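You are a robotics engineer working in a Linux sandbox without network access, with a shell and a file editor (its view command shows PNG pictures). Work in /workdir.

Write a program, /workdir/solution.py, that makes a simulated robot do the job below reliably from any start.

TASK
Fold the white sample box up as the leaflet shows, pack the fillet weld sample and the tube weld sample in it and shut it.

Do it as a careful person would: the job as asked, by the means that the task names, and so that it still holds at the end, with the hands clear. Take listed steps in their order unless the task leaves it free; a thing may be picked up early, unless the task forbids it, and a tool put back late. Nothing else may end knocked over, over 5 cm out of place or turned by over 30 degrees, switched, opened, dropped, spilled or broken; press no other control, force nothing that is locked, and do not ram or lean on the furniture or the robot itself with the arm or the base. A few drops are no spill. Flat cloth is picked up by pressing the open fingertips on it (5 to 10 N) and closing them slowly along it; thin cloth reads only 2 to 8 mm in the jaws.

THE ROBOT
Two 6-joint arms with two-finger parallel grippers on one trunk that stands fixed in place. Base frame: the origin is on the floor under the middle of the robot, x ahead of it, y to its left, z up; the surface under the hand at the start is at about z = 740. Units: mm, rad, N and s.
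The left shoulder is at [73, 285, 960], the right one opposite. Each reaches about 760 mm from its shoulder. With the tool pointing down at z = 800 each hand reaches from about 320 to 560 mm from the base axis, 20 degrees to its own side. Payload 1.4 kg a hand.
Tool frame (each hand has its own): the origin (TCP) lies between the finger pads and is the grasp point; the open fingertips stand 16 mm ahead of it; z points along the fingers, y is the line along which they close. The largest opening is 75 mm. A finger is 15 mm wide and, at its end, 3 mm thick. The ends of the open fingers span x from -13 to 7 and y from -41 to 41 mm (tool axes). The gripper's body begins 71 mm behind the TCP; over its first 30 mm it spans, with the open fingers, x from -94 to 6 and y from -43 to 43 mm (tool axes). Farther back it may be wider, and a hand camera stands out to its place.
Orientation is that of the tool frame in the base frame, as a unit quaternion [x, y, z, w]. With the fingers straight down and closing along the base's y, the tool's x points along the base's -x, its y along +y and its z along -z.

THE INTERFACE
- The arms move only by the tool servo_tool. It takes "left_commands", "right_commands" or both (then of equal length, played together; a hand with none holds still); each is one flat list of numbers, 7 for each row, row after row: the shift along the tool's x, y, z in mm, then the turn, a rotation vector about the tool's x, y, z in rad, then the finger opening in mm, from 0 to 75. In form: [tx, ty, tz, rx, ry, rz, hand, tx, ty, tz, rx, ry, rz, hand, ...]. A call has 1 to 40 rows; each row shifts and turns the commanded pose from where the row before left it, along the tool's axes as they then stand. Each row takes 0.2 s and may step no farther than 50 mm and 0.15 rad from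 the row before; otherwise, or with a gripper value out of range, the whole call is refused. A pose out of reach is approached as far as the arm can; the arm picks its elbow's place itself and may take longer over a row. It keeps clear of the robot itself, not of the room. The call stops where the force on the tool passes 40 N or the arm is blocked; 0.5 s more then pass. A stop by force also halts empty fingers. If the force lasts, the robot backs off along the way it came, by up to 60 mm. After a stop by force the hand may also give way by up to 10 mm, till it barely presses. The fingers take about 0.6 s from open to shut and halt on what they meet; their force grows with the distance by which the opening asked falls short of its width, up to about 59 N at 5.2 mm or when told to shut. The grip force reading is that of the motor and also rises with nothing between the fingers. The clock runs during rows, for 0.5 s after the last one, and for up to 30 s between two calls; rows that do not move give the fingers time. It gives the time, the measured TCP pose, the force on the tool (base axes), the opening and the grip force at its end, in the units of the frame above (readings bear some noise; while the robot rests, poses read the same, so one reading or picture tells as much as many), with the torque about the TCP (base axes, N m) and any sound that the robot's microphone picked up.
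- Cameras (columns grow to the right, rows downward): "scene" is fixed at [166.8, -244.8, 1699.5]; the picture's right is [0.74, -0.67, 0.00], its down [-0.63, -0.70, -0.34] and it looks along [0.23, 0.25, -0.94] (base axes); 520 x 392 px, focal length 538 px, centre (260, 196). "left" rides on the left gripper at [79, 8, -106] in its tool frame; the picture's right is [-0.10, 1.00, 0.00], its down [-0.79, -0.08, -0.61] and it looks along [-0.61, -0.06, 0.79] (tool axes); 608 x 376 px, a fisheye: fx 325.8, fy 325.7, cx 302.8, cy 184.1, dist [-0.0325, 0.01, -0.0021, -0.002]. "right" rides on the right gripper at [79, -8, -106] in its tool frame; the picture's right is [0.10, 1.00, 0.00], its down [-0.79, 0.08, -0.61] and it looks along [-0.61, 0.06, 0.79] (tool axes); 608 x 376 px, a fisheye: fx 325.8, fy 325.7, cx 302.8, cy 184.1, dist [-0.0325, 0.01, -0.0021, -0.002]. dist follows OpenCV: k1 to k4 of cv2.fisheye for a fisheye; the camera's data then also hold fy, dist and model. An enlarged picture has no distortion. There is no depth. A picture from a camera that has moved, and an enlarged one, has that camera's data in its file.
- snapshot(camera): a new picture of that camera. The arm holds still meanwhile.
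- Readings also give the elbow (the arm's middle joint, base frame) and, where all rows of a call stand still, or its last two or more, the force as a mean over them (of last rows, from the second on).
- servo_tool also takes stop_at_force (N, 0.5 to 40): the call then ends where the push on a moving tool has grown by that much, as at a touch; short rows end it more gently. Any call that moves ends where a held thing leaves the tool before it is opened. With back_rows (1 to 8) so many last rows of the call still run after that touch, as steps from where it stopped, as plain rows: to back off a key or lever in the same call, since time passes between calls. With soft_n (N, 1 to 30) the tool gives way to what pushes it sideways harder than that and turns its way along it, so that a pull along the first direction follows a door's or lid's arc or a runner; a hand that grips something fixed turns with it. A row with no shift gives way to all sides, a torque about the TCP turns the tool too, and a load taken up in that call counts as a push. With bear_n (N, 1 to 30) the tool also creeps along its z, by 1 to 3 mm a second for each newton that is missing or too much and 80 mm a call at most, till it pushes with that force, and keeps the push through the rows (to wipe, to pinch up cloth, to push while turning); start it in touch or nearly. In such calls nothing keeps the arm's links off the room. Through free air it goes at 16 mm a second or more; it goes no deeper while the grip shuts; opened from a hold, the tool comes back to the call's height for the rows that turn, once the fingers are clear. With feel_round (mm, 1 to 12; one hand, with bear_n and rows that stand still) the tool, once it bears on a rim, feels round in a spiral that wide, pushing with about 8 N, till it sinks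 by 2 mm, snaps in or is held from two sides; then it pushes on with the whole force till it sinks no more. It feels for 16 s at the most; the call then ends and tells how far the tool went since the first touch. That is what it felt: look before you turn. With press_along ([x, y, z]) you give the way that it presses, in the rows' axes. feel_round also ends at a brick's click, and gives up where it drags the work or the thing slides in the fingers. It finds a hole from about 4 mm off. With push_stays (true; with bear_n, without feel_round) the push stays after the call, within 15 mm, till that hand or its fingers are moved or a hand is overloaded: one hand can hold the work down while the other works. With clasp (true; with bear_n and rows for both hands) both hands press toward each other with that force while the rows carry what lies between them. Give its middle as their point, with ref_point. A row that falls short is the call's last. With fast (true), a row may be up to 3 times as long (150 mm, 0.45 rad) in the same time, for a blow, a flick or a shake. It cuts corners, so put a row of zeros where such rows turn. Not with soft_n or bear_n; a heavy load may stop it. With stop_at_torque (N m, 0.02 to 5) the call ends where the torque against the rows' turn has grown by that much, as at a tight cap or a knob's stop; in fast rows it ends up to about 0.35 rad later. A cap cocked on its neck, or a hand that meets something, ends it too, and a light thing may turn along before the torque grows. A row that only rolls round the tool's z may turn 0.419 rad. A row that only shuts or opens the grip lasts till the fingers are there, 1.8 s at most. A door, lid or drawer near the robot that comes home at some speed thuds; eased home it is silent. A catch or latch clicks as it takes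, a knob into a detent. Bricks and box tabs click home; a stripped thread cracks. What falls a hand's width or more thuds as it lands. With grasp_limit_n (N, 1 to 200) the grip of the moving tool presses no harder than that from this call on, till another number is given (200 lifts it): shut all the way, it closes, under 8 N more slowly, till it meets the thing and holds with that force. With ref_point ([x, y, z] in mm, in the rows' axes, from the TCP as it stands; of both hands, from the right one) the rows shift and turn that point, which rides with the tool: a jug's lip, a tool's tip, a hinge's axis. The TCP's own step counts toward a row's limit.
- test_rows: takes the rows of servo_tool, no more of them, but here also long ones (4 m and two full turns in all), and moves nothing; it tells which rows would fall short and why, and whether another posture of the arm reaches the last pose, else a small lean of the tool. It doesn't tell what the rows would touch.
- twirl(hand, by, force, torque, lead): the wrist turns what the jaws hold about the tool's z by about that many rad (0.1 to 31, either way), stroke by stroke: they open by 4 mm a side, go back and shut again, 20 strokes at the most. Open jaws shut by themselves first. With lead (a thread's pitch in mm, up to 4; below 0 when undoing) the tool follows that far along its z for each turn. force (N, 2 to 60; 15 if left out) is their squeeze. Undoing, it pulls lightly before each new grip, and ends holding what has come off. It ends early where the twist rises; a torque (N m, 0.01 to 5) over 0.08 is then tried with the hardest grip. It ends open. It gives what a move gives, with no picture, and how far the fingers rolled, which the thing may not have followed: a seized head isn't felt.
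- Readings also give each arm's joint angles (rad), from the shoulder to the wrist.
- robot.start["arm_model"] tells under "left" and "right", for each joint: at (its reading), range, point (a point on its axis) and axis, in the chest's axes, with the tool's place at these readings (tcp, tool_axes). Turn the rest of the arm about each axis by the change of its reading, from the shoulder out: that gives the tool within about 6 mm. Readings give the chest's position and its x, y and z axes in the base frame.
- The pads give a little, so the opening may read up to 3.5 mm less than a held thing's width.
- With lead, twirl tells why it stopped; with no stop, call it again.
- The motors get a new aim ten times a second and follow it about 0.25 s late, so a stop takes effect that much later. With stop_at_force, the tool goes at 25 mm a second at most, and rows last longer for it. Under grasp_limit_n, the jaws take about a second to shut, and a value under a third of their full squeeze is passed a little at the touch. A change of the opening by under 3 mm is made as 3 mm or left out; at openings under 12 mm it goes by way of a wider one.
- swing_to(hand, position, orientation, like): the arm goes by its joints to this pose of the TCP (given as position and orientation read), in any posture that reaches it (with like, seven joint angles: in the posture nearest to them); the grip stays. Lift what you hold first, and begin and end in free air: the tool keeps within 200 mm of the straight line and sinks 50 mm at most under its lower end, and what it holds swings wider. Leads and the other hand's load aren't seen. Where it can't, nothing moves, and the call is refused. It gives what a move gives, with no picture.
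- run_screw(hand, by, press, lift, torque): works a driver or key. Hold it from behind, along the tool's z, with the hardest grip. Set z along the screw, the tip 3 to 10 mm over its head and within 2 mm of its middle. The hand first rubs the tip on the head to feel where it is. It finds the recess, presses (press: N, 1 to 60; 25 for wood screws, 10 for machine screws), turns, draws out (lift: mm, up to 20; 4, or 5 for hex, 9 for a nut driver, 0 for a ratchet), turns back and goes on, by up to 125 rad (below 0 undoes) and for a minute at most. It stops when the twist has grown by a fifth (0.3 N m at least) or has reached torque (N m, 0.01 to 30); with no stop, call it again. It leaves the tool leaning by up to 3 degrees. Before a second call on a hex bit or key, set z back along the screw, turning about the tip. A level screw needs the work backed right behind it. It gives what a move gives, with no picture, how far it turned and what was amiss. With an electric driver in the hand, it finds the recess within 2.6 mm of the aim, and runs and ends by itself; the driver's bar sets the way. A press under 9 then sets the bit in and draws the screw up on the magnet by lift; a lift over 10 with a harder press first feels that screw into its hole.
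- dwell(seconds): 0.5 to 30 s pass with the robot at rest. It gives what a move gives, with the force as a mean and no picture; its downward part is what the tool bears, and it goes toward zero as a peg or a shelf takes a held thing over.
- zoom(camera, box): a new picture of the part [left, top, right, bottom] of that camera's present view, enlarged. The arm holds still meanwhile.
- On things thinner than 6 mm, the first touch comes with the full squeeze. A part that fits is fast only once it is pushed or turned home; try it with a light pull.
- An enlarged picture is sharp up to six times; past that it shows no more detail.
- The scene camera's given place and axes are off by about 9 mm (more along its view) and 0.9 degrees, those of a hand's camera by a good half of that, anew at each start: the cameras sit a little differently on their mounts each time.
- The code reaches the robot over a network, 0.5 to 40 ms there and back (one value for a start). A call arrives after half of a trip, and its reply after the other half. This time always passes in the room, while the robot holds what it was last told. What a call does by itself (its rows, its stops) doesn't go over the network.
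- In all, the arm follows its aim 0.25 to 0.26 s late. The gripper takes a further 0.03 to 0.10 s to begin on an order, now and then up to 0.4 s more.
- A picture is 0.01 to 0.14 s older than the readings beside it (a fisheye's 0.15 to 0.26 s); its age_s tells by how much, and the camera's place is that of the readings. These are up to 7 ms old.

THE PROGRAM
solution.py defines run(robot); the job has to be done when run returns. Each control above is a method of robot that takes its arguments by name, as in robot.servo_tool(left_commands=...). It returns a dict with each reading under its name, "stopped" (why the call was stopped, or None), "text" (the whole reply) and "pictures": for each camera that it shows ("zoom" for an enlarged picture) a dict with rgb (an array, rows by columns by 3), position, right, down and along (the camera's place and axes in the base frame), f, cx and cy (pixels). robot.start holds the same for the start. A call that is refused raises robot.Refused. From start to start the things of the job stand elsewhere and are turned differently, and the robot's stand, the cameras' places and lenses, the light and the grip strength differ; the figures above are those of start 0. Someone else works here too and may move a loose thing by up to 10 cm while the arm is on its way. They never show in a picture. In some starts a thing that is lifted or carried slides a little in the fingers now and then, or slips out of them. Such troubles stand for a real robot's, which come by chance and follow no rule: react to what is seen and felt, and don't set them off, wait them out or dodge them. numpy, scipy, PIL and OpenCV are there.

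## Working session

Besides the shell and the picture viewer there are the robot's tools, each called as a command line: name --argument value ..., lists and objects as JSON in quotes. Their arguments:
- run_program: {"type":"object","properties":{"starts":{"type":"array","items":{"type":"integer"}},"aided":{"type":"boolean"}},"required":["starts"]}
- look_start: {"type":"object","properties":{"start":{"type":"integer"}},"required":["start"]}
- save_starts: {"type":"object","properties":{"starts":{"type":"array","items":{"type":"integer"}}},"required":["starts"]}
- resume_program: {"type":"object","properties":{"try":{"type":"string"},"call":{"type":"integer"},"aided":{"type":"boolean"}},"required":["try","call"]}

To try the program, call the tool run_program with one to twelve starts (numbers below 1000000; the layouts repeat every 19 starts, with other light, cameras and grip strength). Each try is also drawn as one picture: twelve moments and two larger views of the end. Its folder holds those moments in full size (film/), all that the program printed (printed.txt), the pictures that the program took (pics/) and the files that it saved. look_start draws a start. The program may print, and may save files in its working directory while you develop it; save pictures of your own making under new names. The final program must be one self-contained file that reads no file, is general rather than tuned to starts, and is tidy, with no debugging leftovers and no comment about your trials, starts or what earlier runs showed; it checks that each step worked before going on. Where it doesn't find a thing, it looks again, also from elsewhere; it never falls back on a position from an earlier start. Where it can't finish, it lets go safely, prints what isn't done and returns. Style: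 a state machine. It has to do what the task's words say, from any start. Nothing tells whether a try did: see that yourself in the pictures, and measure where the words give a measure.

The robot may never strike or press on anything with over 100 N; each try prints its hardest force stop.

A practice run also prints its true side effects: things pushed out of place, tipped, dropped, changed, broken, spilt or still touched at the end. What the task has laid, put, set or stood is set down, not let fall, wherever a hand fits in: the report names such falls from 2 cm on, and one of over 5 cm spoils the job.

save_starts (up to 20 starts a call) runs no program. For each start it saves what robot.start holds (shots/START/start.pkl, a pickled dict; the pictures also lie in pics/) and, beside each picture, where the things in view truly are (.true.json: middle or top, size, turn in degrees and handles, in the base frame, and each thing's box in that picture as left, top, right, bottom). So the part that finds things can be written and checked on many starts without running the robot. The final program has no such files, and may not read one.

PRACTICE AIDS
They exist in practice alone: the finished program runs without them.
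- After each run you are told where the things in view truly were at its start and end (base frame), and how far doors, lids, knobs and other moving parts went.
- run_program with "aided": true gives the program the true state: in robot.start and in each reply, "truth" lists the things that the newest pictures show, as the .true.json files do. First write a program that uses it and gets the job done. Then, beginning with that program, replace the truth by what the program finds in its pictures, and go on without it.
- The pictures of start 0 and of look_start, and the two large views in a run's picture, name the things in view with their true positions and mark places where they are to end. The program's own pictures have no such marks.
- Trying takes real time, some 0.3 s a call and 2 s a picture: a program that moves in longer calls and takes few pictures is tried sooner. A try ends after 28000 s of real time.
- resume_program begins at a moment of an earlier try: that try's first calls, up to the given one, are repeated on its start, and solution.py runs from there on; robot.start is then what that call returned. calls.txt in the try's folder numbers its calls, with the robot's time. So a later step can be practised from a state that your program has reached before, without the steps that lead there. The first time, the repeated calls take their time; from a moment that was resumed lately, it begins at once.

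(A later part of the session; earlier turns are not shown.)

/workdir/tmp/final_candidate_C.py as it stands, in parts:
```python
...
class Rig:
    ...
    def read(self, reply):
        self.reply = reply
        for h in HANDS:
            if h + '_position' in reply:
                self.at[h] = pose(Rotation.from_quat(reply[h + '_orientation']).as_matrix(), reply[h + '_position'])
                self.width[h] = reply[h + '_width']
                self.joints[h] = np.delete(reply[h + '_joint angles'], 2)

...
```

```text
truly, parts that move: white sample box left side turns from 90 (shut) to 0 (open) degrees: -0 at the start, -0 to 150.4 on the way, 91 at the end; white sample box back wall turns from 90 (shut) to 0 (open) degrees: -0 at the start, -0.8 to 90.5 on the way, 87.9 at the end; white sample box right side turns from 90 (shut) to 0 (open) degrees: -0 at the start, -0 to 152.1 on the way, 89.8 at the end; white sample box front wall turns from 90 (shut) to 0 (open) degrees: -0 at the start, -0 to 90.6 on the way, 89.5 at the end; white sample box left back ear turns from 90 (shut) to 0 (open) degrees: 0 at the start, -33.1 to 172 on the way, 90.2 at the end; white sample box right back ear turns from 90 (shut) to 0 (open) degrees: 0 at the start, -40.4 to 172 on the way, 89.9 at the end; white sample box left front ear turns from 90 (shut) to 0 (open) degrees: -0 at the start, -42.4 to 172 on the way, 89.6 at the end; white sample box wall top turns from 90 (shut) to 0 (open) degrees: -0 at the start, -0.3 to 97.9 on the way, 89.3 at the end
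The box is folded, packed and shut.

start 138: the program ran to its end; ended at 1114 s after 625 calls; force stops 0; side effects: none; picture: runs/159_start138/film.png
truly, at the start (base frame, mm): white sample box middle [469.0, 127.0, 741.0], turned 9.0 degrees; fillet weld sample middle [575.0, -111.0, 749.0], turned 61.0 degrees; white sample box inside top [469.0, 129.0, 743.0], turned 9.0 degrees; tube weld sample middle [413.0, -221.0, 751.0], turned 122.0 degrees; white sample box left lid wing middle [340.0, 329.0, 741.0], turned to 0.0 degrees (shut 90.0, open 0.0); white sample box lid flap middle [418.0, 440.0, 741.0], turned to 0.0 degrees (shut 90.0, open 0.0); white sample box left front ear middle [383.0, 4.0, 741.0], turned to -0.0 degrees (shut 90.0, open 0.0); white sample box lid middle [434.0, 341.0, 741.0], turned to 0.0 degrees (shut 90.0, open 0.0); large ball finial middle [446.0, 620.0, 766.0], turned -90.0 degrees; white sample box inner wall middle [498.0, -45.0, 741.0], turned to -0.0 degrees (shut 90.0, open 0.0); white sample box wall top middle [493.0, -14.0, 741.0], turned to -0.0 degrees (shut 90.0, open 0.0); white sample box front wall middle [487.0, 18.0, 741.0], turned to -0.0 degrees (shut 90.0, open 0.0); white sample box left back ear middle [348.0, 216.0, 741.0], turned to 0.0 degrees (shut 90.0, open 0.0); white sample box left side middle [365.0, 110.0, 741.0], turned to -0.0 degrees (shut 90.0, open 0.0); large ball finial middle [446.0, 690.0, 766.0], turned -90.0 degrees; white sample box right lid wing middle [527.0, 360.0, 741.0], turned to 0.0 degrees (shut 90.0, open 0.0)
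truly, at the end (base frame, mm): white sample box wall top middle [406.0, -207.0, 800.0], turned to 88.8 degrees (shut 90.0, open 0.0); white sample box front wall middle [406.0, -211.0, 771.0], turned to 89.5 degrees (shut 90.0, open 0.0); white sample box inner wall middle [406.0, -203.0, 771.0], turned to 90.5 degrees (shut 90.0, open 0.0); white sample box lid flap middle [406.0, -199.0, 769.0], turned to 85.3 degrees (shut 90.0, open 0.0); white sample box left side middle [329.0, -129.0, 771.0], turned to 91.1 degrees (shut 90.0, open 0.0); white sample box left lid wing middle [333.0, -125.0, 774.0], turned to 90.4 degrees (shut 90.0, open 0.0); white sample box lid middle [405.0, -122.0, 796.0], turned to 94.5 degrees (shut 90.0, open 0.0); white sample box right lid wing middle [477.0, -124.0, 774.0], turned to 90.1 degrees (shut 90.0, open 0.0); white sample box right side middle [481.0, -128.0, 771.0], turned to 90.5 degrees (shut 90.0, open 0.0); white sample box back wall middle [405.0, -46.0, 771.0], turned to 88.0 degrees (shut 90.0, open 0.0); large ball finial middle [446.0, 620.0, 766.0], turned -90.0 degrees; small ball finial middle [516.0, 620.0, 760.0], turned -90.0 degrees
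truly, parts that move: white sample box left lid wing turns from 90 (shut) to 0 (open) degrees: 0 at the start, 0 to 172 on the way, 90.4 at the end; white sample box lid flap turns from 90 (shut) to 0 (open) degrees: 0 at the start, 0 to 140.2 on the way, 85.3 at the end; white sample box left front ear turns from 90 (shut) to 0 (open) degrees: -0 at the start, -76.9 to 172 on the way, 89.6 at the end; white sample box lid turns from 90 (shut) to 0 (open) degrees: 0 at the start, -0.5 to 94.5 on the way, 94.5 at the end; white sample box inner wall turns from 90 (shut) to 0 (open) degrees: -0 at the start, -0 to 113.5 on the way, 90.5 at the end; white sample box wall top turns from 90 (shut) to 0 (open) degrees: -0 at the start, -0.2 to 97.9 on the way, 88.8 at the end; white sample box front wall turns from 90 (shut) to 0 (open) degrees: -0 at the start, -0 to 90.5 on the way, 89.5 at the end; white sample box left back ear turns from 90 (shut) to 0 (open) degrees: 0 at the start, -76.8 to 172 on the way, 89.5 at the end
The box is folded, packed and shut.

start 139: the program ran to its end; ended at 1160 s after 683 calls; force stops 0; side effects: none; picture: runs/159_start139/film.png
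truly, at the start (base frame, mm): white sample box middle [429.0, -124.0, 741.0], turned -33.0 degrees; fillet weld sample middle [257.0, -386.0, 749.0], turned -132.0 degrees; white sample box inside top [430.0, -122.0, 743.0], turned -33.0 degrees; tube weld sample middle [350.0, -452.0, 751.0], turned -60.0 degrees; white sample box left side middle [340.0, -67.0, 741.0], turned to -0.0 degrees (shut 90.0, open 0.0); white sample box left back ear middle [398.0, 24.0, 741.0], turned to 0.0 degrees (shut 90.0, open 0.0); white sample box left front ear middle [282.0, -158.0, 741.0], turned to -0.0 degrees (shut 90.0, open 0.0); white sample box back wall middle [488.0, -30.0, 741.0], turned to -0.0 degrees (shut 90.0, open 0.0); white sample box front wall middle [369.0, -217.0, 741.0], turned to -0.0 degrees (shut 90.0, open 0.0); white sample box left lid wing middle [468.0, 112.0, 741.0], turned to 0.0 degrees (shut 90.0, open 0.0); white sample box wall top middle [352.0, -244.0, 741.0], turned to -0.0 degrees (shut 90.0, open 0.0); white sample box inner wall middle [334.0, -271.0, 741.0], turned to -0.0 degrees (shut 90.0, open 0.0); white sample box lid middle [545.0, 58.0, 741.0], turned to 0.0 degrees (shut 90.0, open 0.0); white sample box right side middle [518.0, -181.0, 741.0], turned to -0.0 degrees (shut 90.0, open 0.0); white sample box right back ear middle [576.0, -90.0, 741.0], turned to 0.0 degrees (shut 90.0, open 0.0); white sample box right front ear middle [460.0, -271.0, 741.0], turned to -0.0 degrees (shut 90.0, open 0.0)
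truly, at the end (base frame, mm): white sample box wall top middle [439.0, -226.0, 800.0], turned to 88.6 degrees (shut 90.0, open 0.0); white sample box front wall middle [439.0, -229.0, 771.0], turned to 89.5 degrees (shut 90.0, open 0.0); white sample box lid flap middle [438.0, -218.0, 774.0], turned to 87.4 degrees (shut 90.0, open 0.0); white sample box inner wall middle [438.0, -222.0, 771.0], turned to 90.7 degrees (shut 90.0, open 0.0); white sample box left side middle [353.0, -157.0, 771.0], turned to 89.4 degrees (shut 90.0, open 0.0); white sample box left lid wing middle [357.0, -153.0, 777.0], turned to 89.2 degrees (shut 90.0, open 0.0); white sample box lid middle [428.0, -141.0, 799.0], turned to 92.4 degrees (shut 90.0, open 0.0); white sample box left back ear middle [373.0, -76.0, 771.0], turned to 89.7 degrees (shut 90.0, open 0.0); white sample box right side middle [505.0, -139.0, 771.0], turned to 91.0 degrees (shut 90.0, open 0.0); white sample box back wall middle [419.0, -66.0, 771.0], turned to 87.8 degrees (shut 90.0, open 0.0); leaflet middle [668.0, -362.0, 873.0], turned -148.0 degrees
truly, parts that move: white sample box left side turns from 90 (shut) to 0 (open) degrees: -0 at the start, -0 to 150.8 on the way, 89.4 at the end; white sample box left back ear turns from 90 (shut) to 0 (open) degrees: 0 at the start, -36.1 to 172 on the way, 89.7 at the end; white sample box left front ear turns from 90 (shut) to 0 (open) degrees: -0 at the start, -44 to 172 on the way, 89.6 at the end; white sample box back wall turns from 90 (shut) to 0 (open) degrees: -0 at the start, -1.4 to 90.5 on the way, 87.8 at the end; white sample box front wall turns from 90 (shut) to 0 (open) degrees: -0 at the start, -0 to 90.5 on the way, 89.5 at the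 end; white sample box left lid wing turns from 90 (shut) to 0 (open) degrees: 0 at the start, 0 to 172 on the way, 89.2 at the end; white sample box wall top turns from 90 (shut) to 0 (open) degrees: -0 at the start, -0.4 to 98.2 on the way, 88.6 at the end; white sample box inner wall turns from 90 (shut) to 0 (open) degrees: -0 at the start, -0 to 110.3 on the way, 90.7 at the end
The box is folded, packed and shut.

start 140: the program ran to its end; ended at 1104 s after 646 calls; force stops 1, the hardest at 40 N; side effects: none; picture: runs/159_start140/film.png
truly, at the start (base frame, mm): white sample box middle [388.0, 127.0, 741.0], turned -6.0 degrees; fillet weld sample middle [502.0, -119.0, 749.0], turned -79.0 degrees; white sample box inside top [388.0, 129.0, 743.0], turned -6.0 degrees; tube weld sample middle [623.0, -99.0, 751.0], turned 14.0 degrees; white sample box inner wall middle [371.0, -47.0, 741.0], turned to -0.0 degrees (shut 90.0, open 0.0); white sample box left back ear middle [294.0, 244.0, 741.0], turned to 0.0 degrees (shut 90.0, open 0.0); white sample box wall top middle [374.0, -16.0, 741.0], turned to -0.0 degrees (shut 90.0, open 0.0); white sample box back wall middle [399.0, 237.0, 741.0], turned to -0.0 degrees (shut 90.0, open 0.0); white sample box left side middle [283.0, 137.0, 741.0], turned to -0.0 degrees (shut 90.0, open 0.0); white sample box left front ear middle [272.0, 30.0, 741.0], turned to -0.0 degrees (shut 90.0, open 0.0); white sample box front wall middle [377.0, 17.0, 741.0], turned to -0.0 degrees (shut 90.0, open 0.0); white sample box left lid wing middle [316.0, 355.0, 741.0], turned to 0.0 degrees (shut 90.0, open 0.0); white sample box lid middle [410.0, 342.0, 741.0], turned to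 0.0 degrees (shut 90.0, open 0.0); white sample box right back ear middle [504.0, 223.0, 741.0], turned to 0.0 degrees (shut 90.0, open 0.0); white sample box right front ear middle [482.0, 9.0, 741.0], turned to -0.0 degrees (shut 90.0, open 0.0); white sample box right side middle [493.0, 116.0, 741.0], turned to -0.0 degrees (shut 90.0, open 0.0)
truly, at the end (base frame, mm): white sample box wall top middle [374.0, -159.0, 800.0], turned to 84.6 degrees (shut 90.0, open 0.0); white sample box front wall middle [374.0, -163.0, 771.0], turned to 89.5 degrees (shut 90.0, open 0.0); white sample box inner wall middle [374.0, -156.0, 771.0], turned to 94.7 degrees (shut 90.0, open 0.0); white sample box left side middle [301.0, -78.0, 771.0], turned to 91.2 degrees (shut 90.0, open 0.0); white sample box left lid wing middle [305.0, -74.0, 774.0], turned to 89.8 degrees (shut 90.0, open 0.0); white sample box lid middle [377.0, -74.0, 797.0], turned to 94.0 degrees (shut 90.0, open 0.0); white sample box right side middle [454.0, -83.0, 771.0], turned to 89.6 degrees (shut 90.0, open 0.0); white sample box back wall middle [380.0, 2.0, 771.0], turned to 87.9 degrees (shut 90.0, open 0.0); large ball finial middle [496.0, 670.0, 766.0], turned -90.0 degrees
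truly, parts that move: white sample box inner wall turns from 90 (shut) to 0 (open) degrees: -0 at the start, -0 to 115.8 on the way, 94.7 at the end; white sample box left back ear turns from 90 (shut) to 0 (open) degrees: 0 at the start, -35.3 to 172 on the way, 89.6 at the end; white sample box wall top turns from 90 (shut) to 0 (open) degrees: -0 at the start, -0.3 to 97.3 on the way, 84.6 at the end; white sample box back wall turns from 90 (shut) to 0 (open) degrees: -0 at the start, -0.7 to 90.5 on the way, 87.9 at the end; white sample box left side turns from 90 (shut) to 0 (open) degrees: -0 at the start, -0 to 150.8 on the way, 91.2 at the end; white sample box left front ear turns from 90 (shut) to 0 (open) degrees: -0 at the start, -43.9 to 172 on the way, 89.6 at the end; white sample box front wall turns from 90 (shut) to 0 (open) degrees: -0 at the start, -0 to 90.5 on the way, 89.5 at the end; white sample box left lid wing turns from 90 (shut) to 0 (open) degrees: 0 at the start, 0 to 172 on the way, 89.8 at the end
The box is folded, packed and shut.

start 141: the program ran to its end; ended at 1050 s after 611 calls; force stops 1, the hardest at 40 N; side effects: none; picture: runs/159_start141/film.png
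truly, at the start (base frame, mm): white sample box middle [446.0, 154.0, 741.0], turned -10.0 degrees; fillet weld sample middle [326.0, -121.0, 749.0], turned 7.0 degrees; white sample box inside top [446.0, 156.0, 743.0], turned -10.0 degrees; tube weld sample middle [582.0, -92.0, 751.0], turned -48.0 degrees; white sample box left side middle [341.0, 172.0, 741.0], turned to -0.0 degrees (shut 90.0, open 0.0); white sample box left back ear middle [360.0, 278.0, 741.0], turned to 0.0 degrees (shut 90.0, open 0.0); white sample box left front ear middle [323.0, 66.0, 741.0], turned to -0.0 degrees (shut 90.0, open 0.0); white sample box back wall middle [465.0, 263.0, 741.0], turned to -0.0 degrees (shut 90.0, open 0.0); white sample box front wall middle [427.0, 45.0, 741.0], turned to -0.0 degrees (shut 90.0, open 0.0); white sample box left lid wing middle [390.0, 387.0, 741.0], turned to 0.0 degrees (shut 90.0, open 0.0); white sample box wall top middle [421.0, 13.0, 741.0], turned to -0.0 degrees (shut 90.0, open 0.0); white sample box right side middle [550.0, 136.0, 741.0], turned to -0.0 degrees (shut 90.0, open 0.0); white sample box lid middle [483.0, 367.0, 741.0], turned to 0.0 degrees (shut 90.0, open 0.0); white sample box inner wall middle [415.0, -18.0, 741.0], turned to -0.0 degrees (shut 90.0, open 0.0); white sample box right back ear middle [568.0, 242.0, 741.0], turned to 0.0 degrees (shut 90.0, open 0.0); white sample box right front ear middle [531.0, 30.0, 741.0], turned to -0.0 degrees (shut 90.0, open 0.0)
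truly, at the end (base frame, mm): white sample box wall top middle [422.0, -201.0, 800.0], turned to 86.7 degrees (shut 90.0, open 0.0); white sample box front wall middle [422.0, -204.0, 771.0], turned to 89.5 degrees (shut 90.0, open 0.0); white sample box lid flap middle [421.0, -193.0, 778.0], turned to 88.4 degrees (shut 90.0, open 0.0); white sample box inner wall middle [421.0, -197.0, 771.0], turned to 92.6 degrees (shut 90.0, open 0.0); white sample box left lid wing middle [344.0, -124.0, 778.0], turned to 89.7 degrees (shut 90.0, open 0.0); white sample box left side middle [340.0, -128.0, 771.0], turned to 90.1 degrees (shut 90.0, open 0.0); white sample box lid middle [416.0, -116.0, 801.0], turned to 91.3 degrees (shut 90.0, open 0.0); white sample box right side middle [493.0, -118.0, 771.0], turned to 89.2 degrees (shut 90.0, open 0.0); white sample box left back ear middle [364.0, -48.0, 770.0], turned to 89.6 degrees (shut 90.0, open 0.0); white sample box back wall middle [411.0, -40.0, 771.0], turned to 87.8 degrees (shut 90.0, open 0.0); large ball finial middle [446.0, 620.0, 766.0], turned -90.0 degrees; small ball finial middle [516.0, 620.0, 760.0], turned -90.0 degrees; large ball finial middle [446.0, 690.0, 766.0], turned -90.0 degrees
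truly, parts that move: white sample box left side turns from 90 (shut) to 0 (open) degrees: -0 at the start, -0 to 160.2 on the way, 90.1 at the end; white sample box left back ear turns from 90 (shut) to 0 (open) degrees: 0 at the start, -70.5 to 172 on the way, 89.6 at the end; white sample box left front ear turns from 90 (shut) to 0 (open) degrees: -0 at the start, -75 to 172 on the way, 89.6 at the end; white sample box back wall turns from 90 (shut) to 0 (open) degrees: -0 at the start, -0.8 to 90.5 on the way, 87.8 at the end; white sample box front wall turns from 90 (shut) to 0 (open) degrees: -0 at the start, -1.6 to 90.6 on the way, 89.5 at the end; white sample box left lid wing turns from 90 (shut) to 0 (open) degrees: 0 at the start, 0 to 172 on the way, 89.7 at the end; white sample box wall top turns from 90 (shut) to 0 (open) degrees: -0 at the start, -0.3 to 98.4 on the way, 86.7 at the end; white sample box right side turns from 90 (shut) to 0 (open) degrees: -0 at the start, -0 to 159.9 on the way, 89.2 at the end
The box is folded, packed and shut.
```

```bash
cd /workdir; md5sum solution.py tmp/final_candidate_C.py; for s in 132 133 134 135 136 137 138 139 140 141; do echo "== $s"; cat runs/159_start$s/printed.txt; done; ls runs/159_start141 runs/159_start141/film; python3 -c "
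from PIL import Image
print(Image.open('runs/159_start141/film.png').size)"
```

```text
d5f90cbc56482cd67246078393346d86  solution.py
d5f90cbc56482cd67246078393346d86  tmp/final_candidate_C.py
== 132
The box is folded, packed and shut.
== 133
The box is folded, packed and shut.
== 134
The box is folded, packed and shut.
== 135
The box is folded, packed and shut.
== 136
The box is folded, packed and shut.
== 137
The box is folded, packed and shut.
== 138
The box is folded, packed and shut.
== 139
The box is folded, packed and shut.
== 140
The box is folded, packed and shut.
== 141
The box is folded, packed and shut.
runs/159_start141:
calls.txt
film
film.png
pics
printed.txt
solution.py

runs/159_start141/film:
00_0s.png
01_27s.png
02_71s.png
03_111s.png
04_170s.png
05_248s.png
06_393s.png
07_546s.png
08_712s.png
09_837s.png
10_977s.png
11_1050s.png
(1280, 1000)
```

View /workdir/runs/159_start141/film.png

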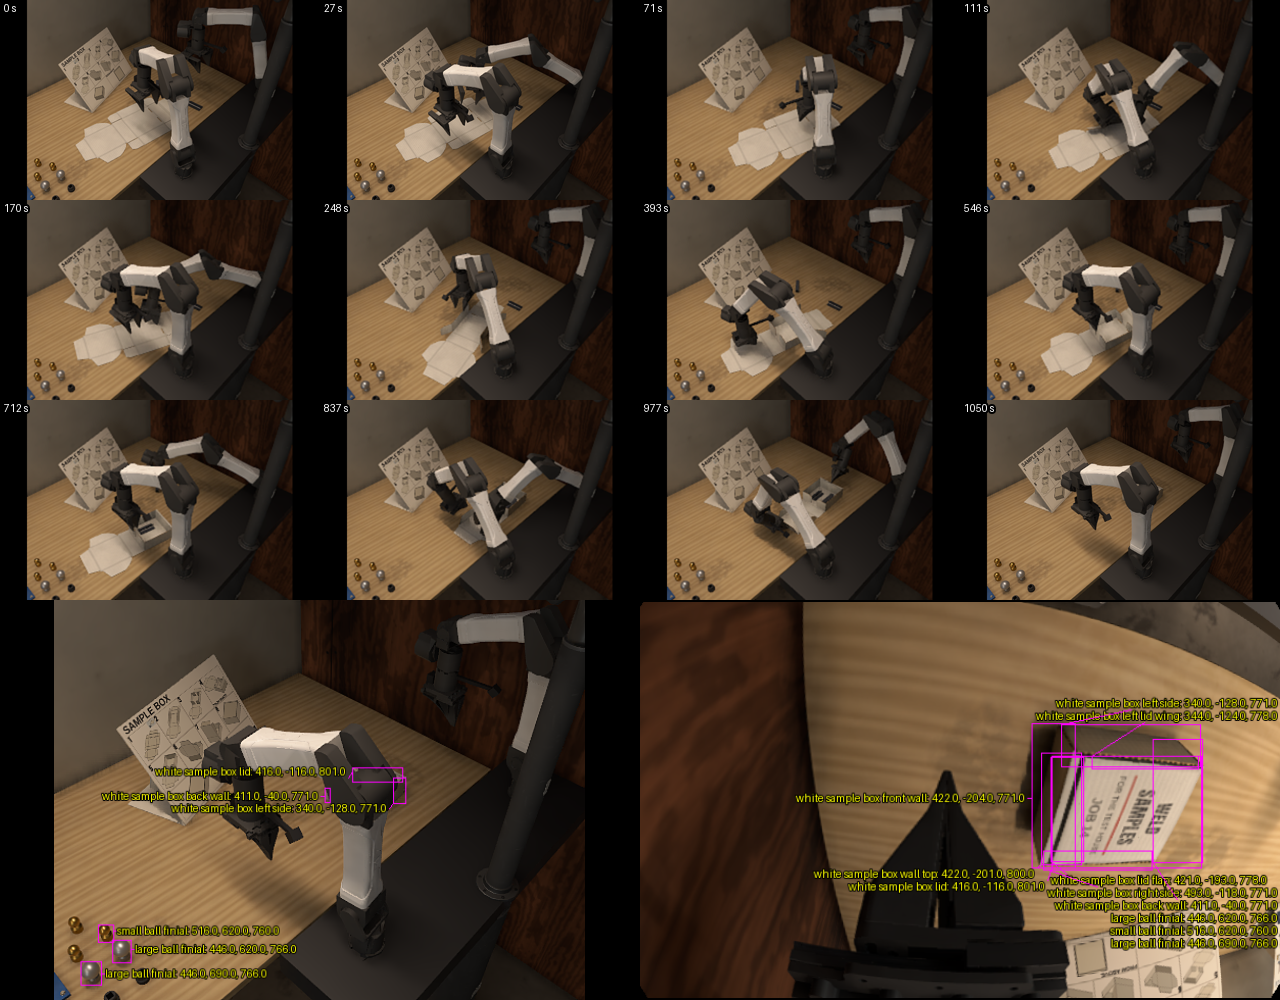

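```bash
cd /workdir; ls runs/159_start132/pics | tail -30; python3 - <<'E'
from PIL import Image, ImageDraw
S=range(132,142)
W=Image.new('RGB',(1600,1000))
for i,s in enumerate(S):
    im=Image.open(f'runs/159_start{s}/film.png').crop((640,600,1280,1000)).resize((533,333))
    ImageDraw.Draw(im).text((4,4),str(s),fill='red')
    if i<9: W.paste(im,((i%3)*533,(i//3)*333))
W.save('tmp/ends_159.png')
E
```

```text
568_right.json
568_right.png
573_left.json
573_left.png
578_right.json
578_right.png
599_right.json
599_right.png
607_right.json
607_right.png
612_left.json
612_left.png
635_left.json
635_left.png
641_right.json
641_right.png
646_left.json
646_left.png
661_left.json
661_left.png
664_left.json
664_left.png
690_scene.json
690_scene.png
691_left.json
691_left.png
694_right.json
694_right.png
697_right.json
697_right.png
```

View /workdir/tmp/ends_159.png

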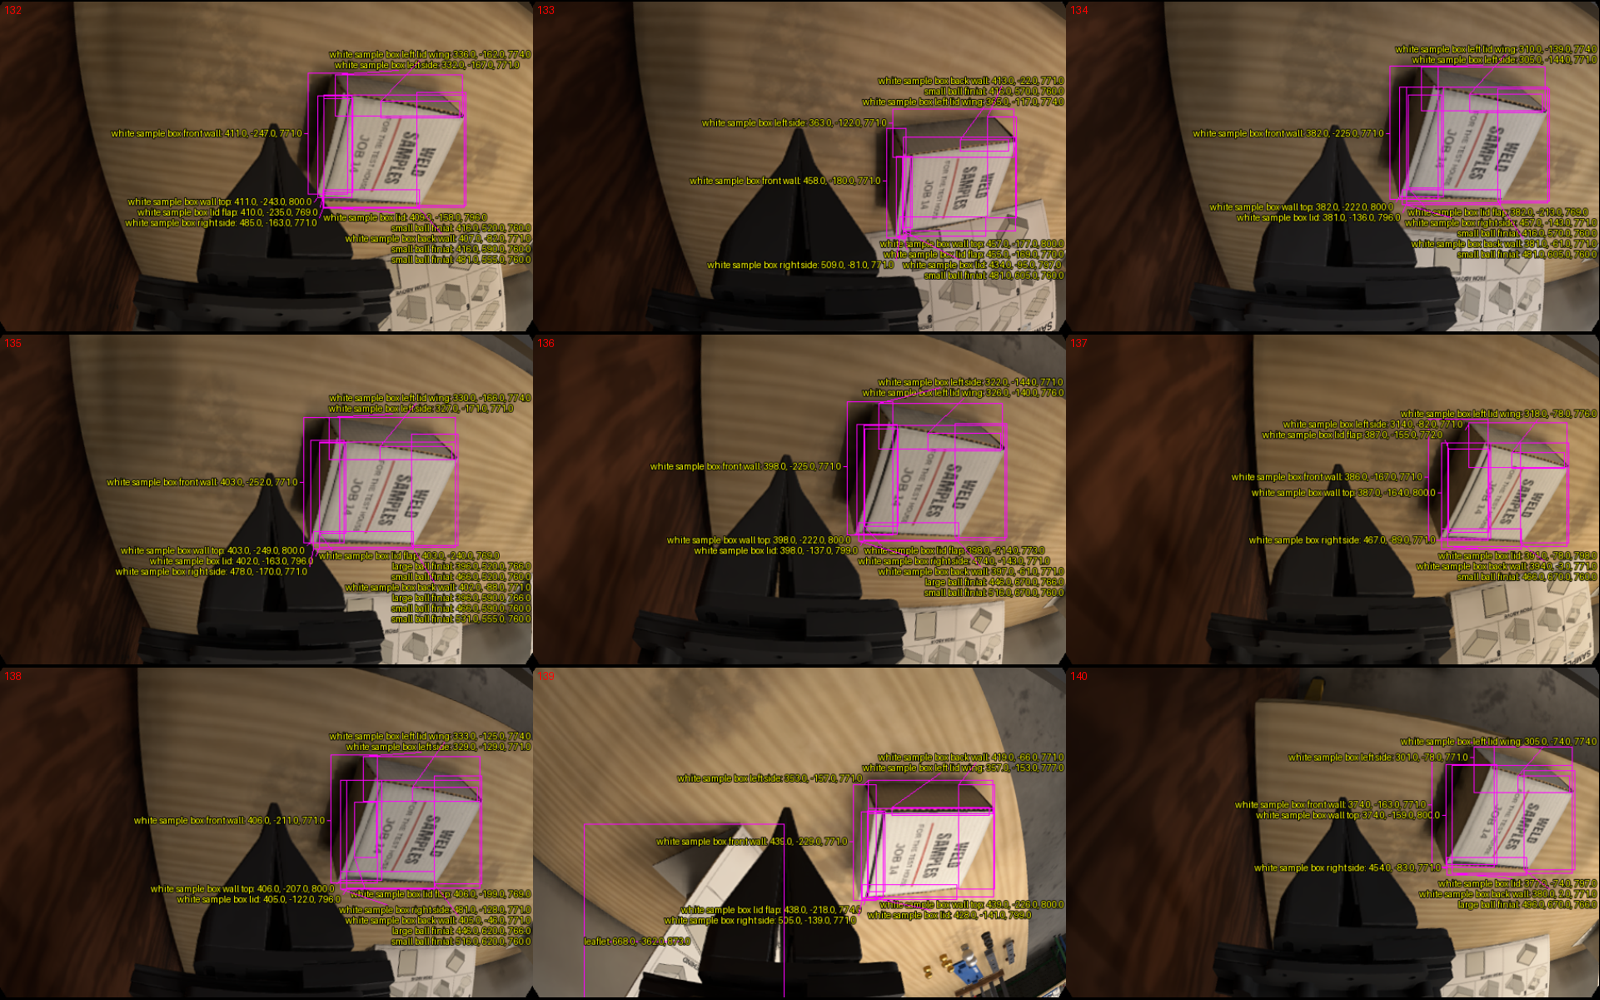

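```bash
cd /workdir; python3 - <<'E'
import glob, json, re, numpy as np
from PIL import Image, ImageDraw
for s in (132,):
    print([p.split('/')[-1] for p in sorted(glob.glob(f'runs/159_start{s}/pics/*.png'))][-50:])
print(open('runs/159_start132/pics/607_right.json').read()[:600])
E
sed -n '400,404p' runs/159_start132/calls.txt | cut -c1-250
python3 - <<'E'
import glob
from PIL import Image, ImageDraw
W=Image.new('RGB',(1824,1880//1))
W=Image.new('RGB',(6*304,10*188))
for r,s in enumerate(range(132,142)):
    ps=[p for p in sorted(glob.glob(f'/workdir/runs/159_start{s}/pics/*.png')) if 'left' in p or 'right' in p]
    for c,p in enumerate(ps[-24:-6:3]):
        im=Image.open(p).convert('RGB').resize((304,188))
        ImageDraw.Draw(im).text((3,3),f"{s} {p.split('/')[-1]}",fill='red')
        W.paste(im,(c*304,r*188))
W.save('/workdir/tmp/packed_159.png')
E
```

```text
['319_left.png', '322_left.png', '331_left.png', '340_left.png', '345_right.png', '368_right.png', '377_right.png', '382_left.png', '385_left.png', '394_left.png', '399_left.png', '403_left.png', '408_right.png', '411_right.png', '417_left.png', '423_right.png', '460_right.png', '463_right.png', '469_right.png', '480_right.png', '484_right.png', '487_right.png', '490_right.png', '493_right.png', '496_right.png', '507_right.png', '511_right.png', '514_right.png', '517_right.png', '520_right.png', '526_right.png', '529_right.png', '534_left.png', '556_left.png', '563_right.png', '568_right.png', '573_left.png', '578_right.png', '599_right.png', '607_right.png', '612_left.png', '635_left.png', '641_right.png', '646_left.png', '661_left.png', '664_left.png', '690_scene.png', '691_left.png', '694_right.png', '697_right.png']
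{"position": [282.2, -25.2, 928.7], "right": [-0.1579, 0.9241, 0.348], "down": [0.7483, -0.1179, 0.6528], "along": [0.6443, 0.3635, -0.6729], "f": 325.8, "cx": 302.8, "cy": 184.1, "fy": 325.7, "dist": [-0.0325, 0.01, -0.0021, -0.002], "model": "fisheye", "age_s": 0.187}
400 769.4 s servo_tool
401 770.8 s servo_tool
402 772.1 s servo_tool
403 773.5 s servo_tool
404 774.8 s servo_tool
```

View /workdir/tmp/packed_159.png

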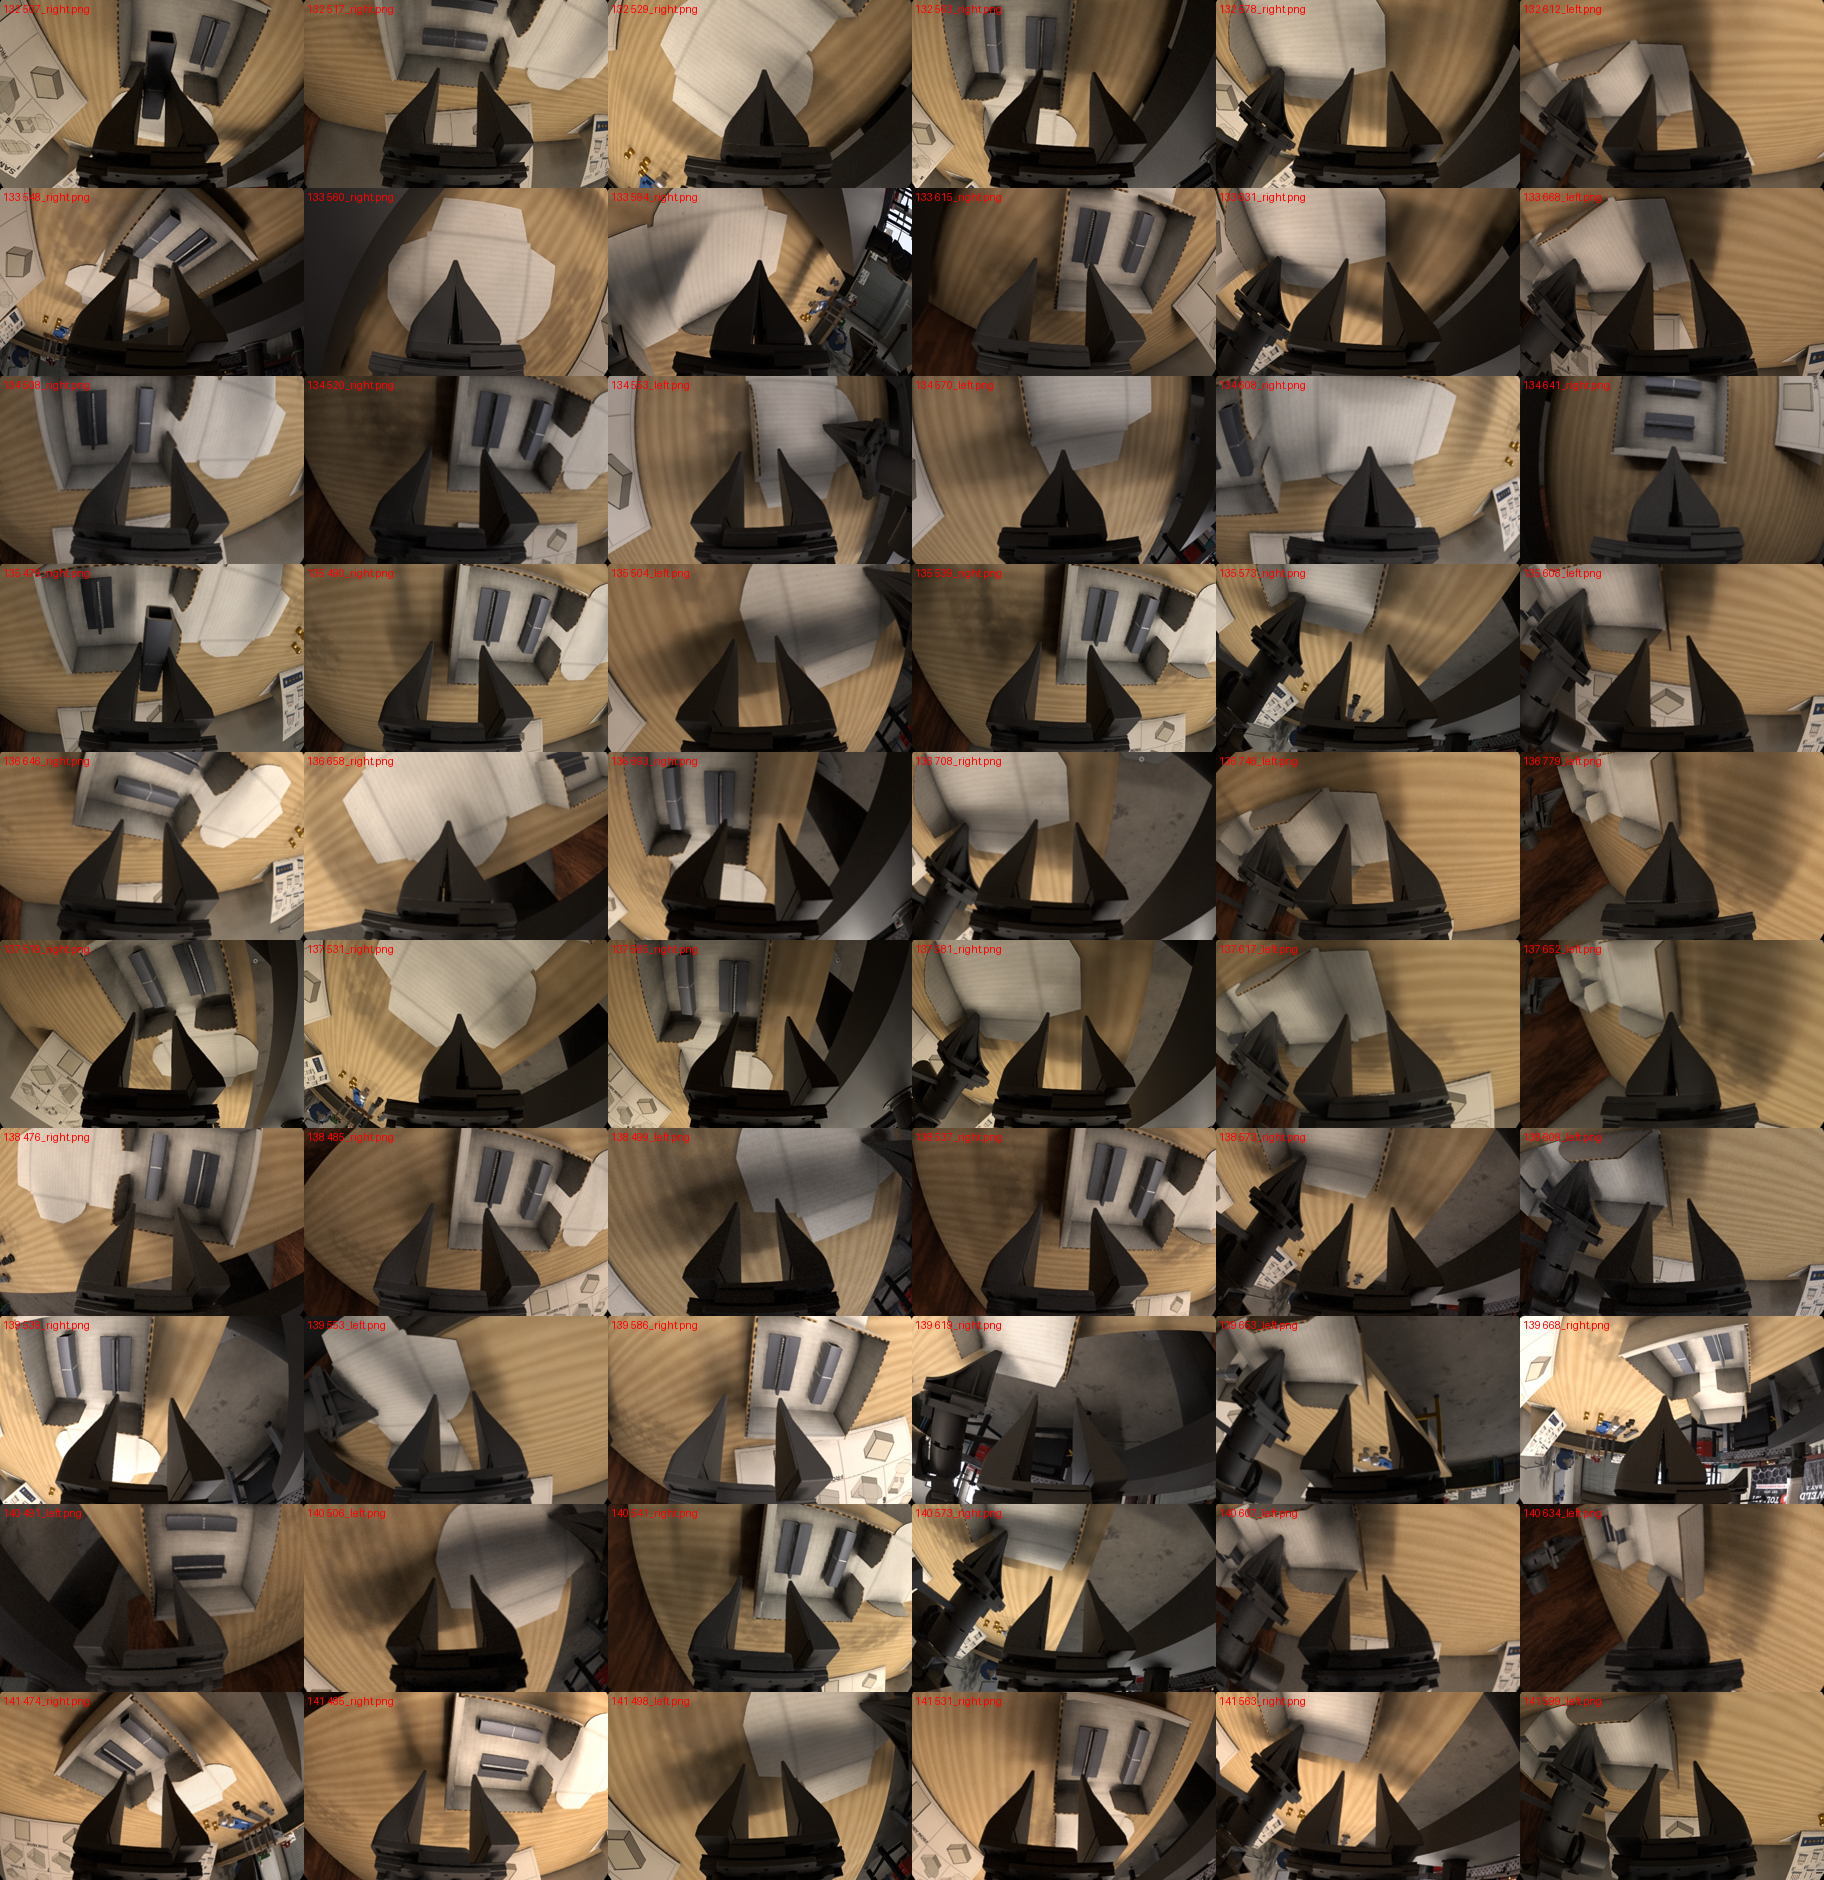

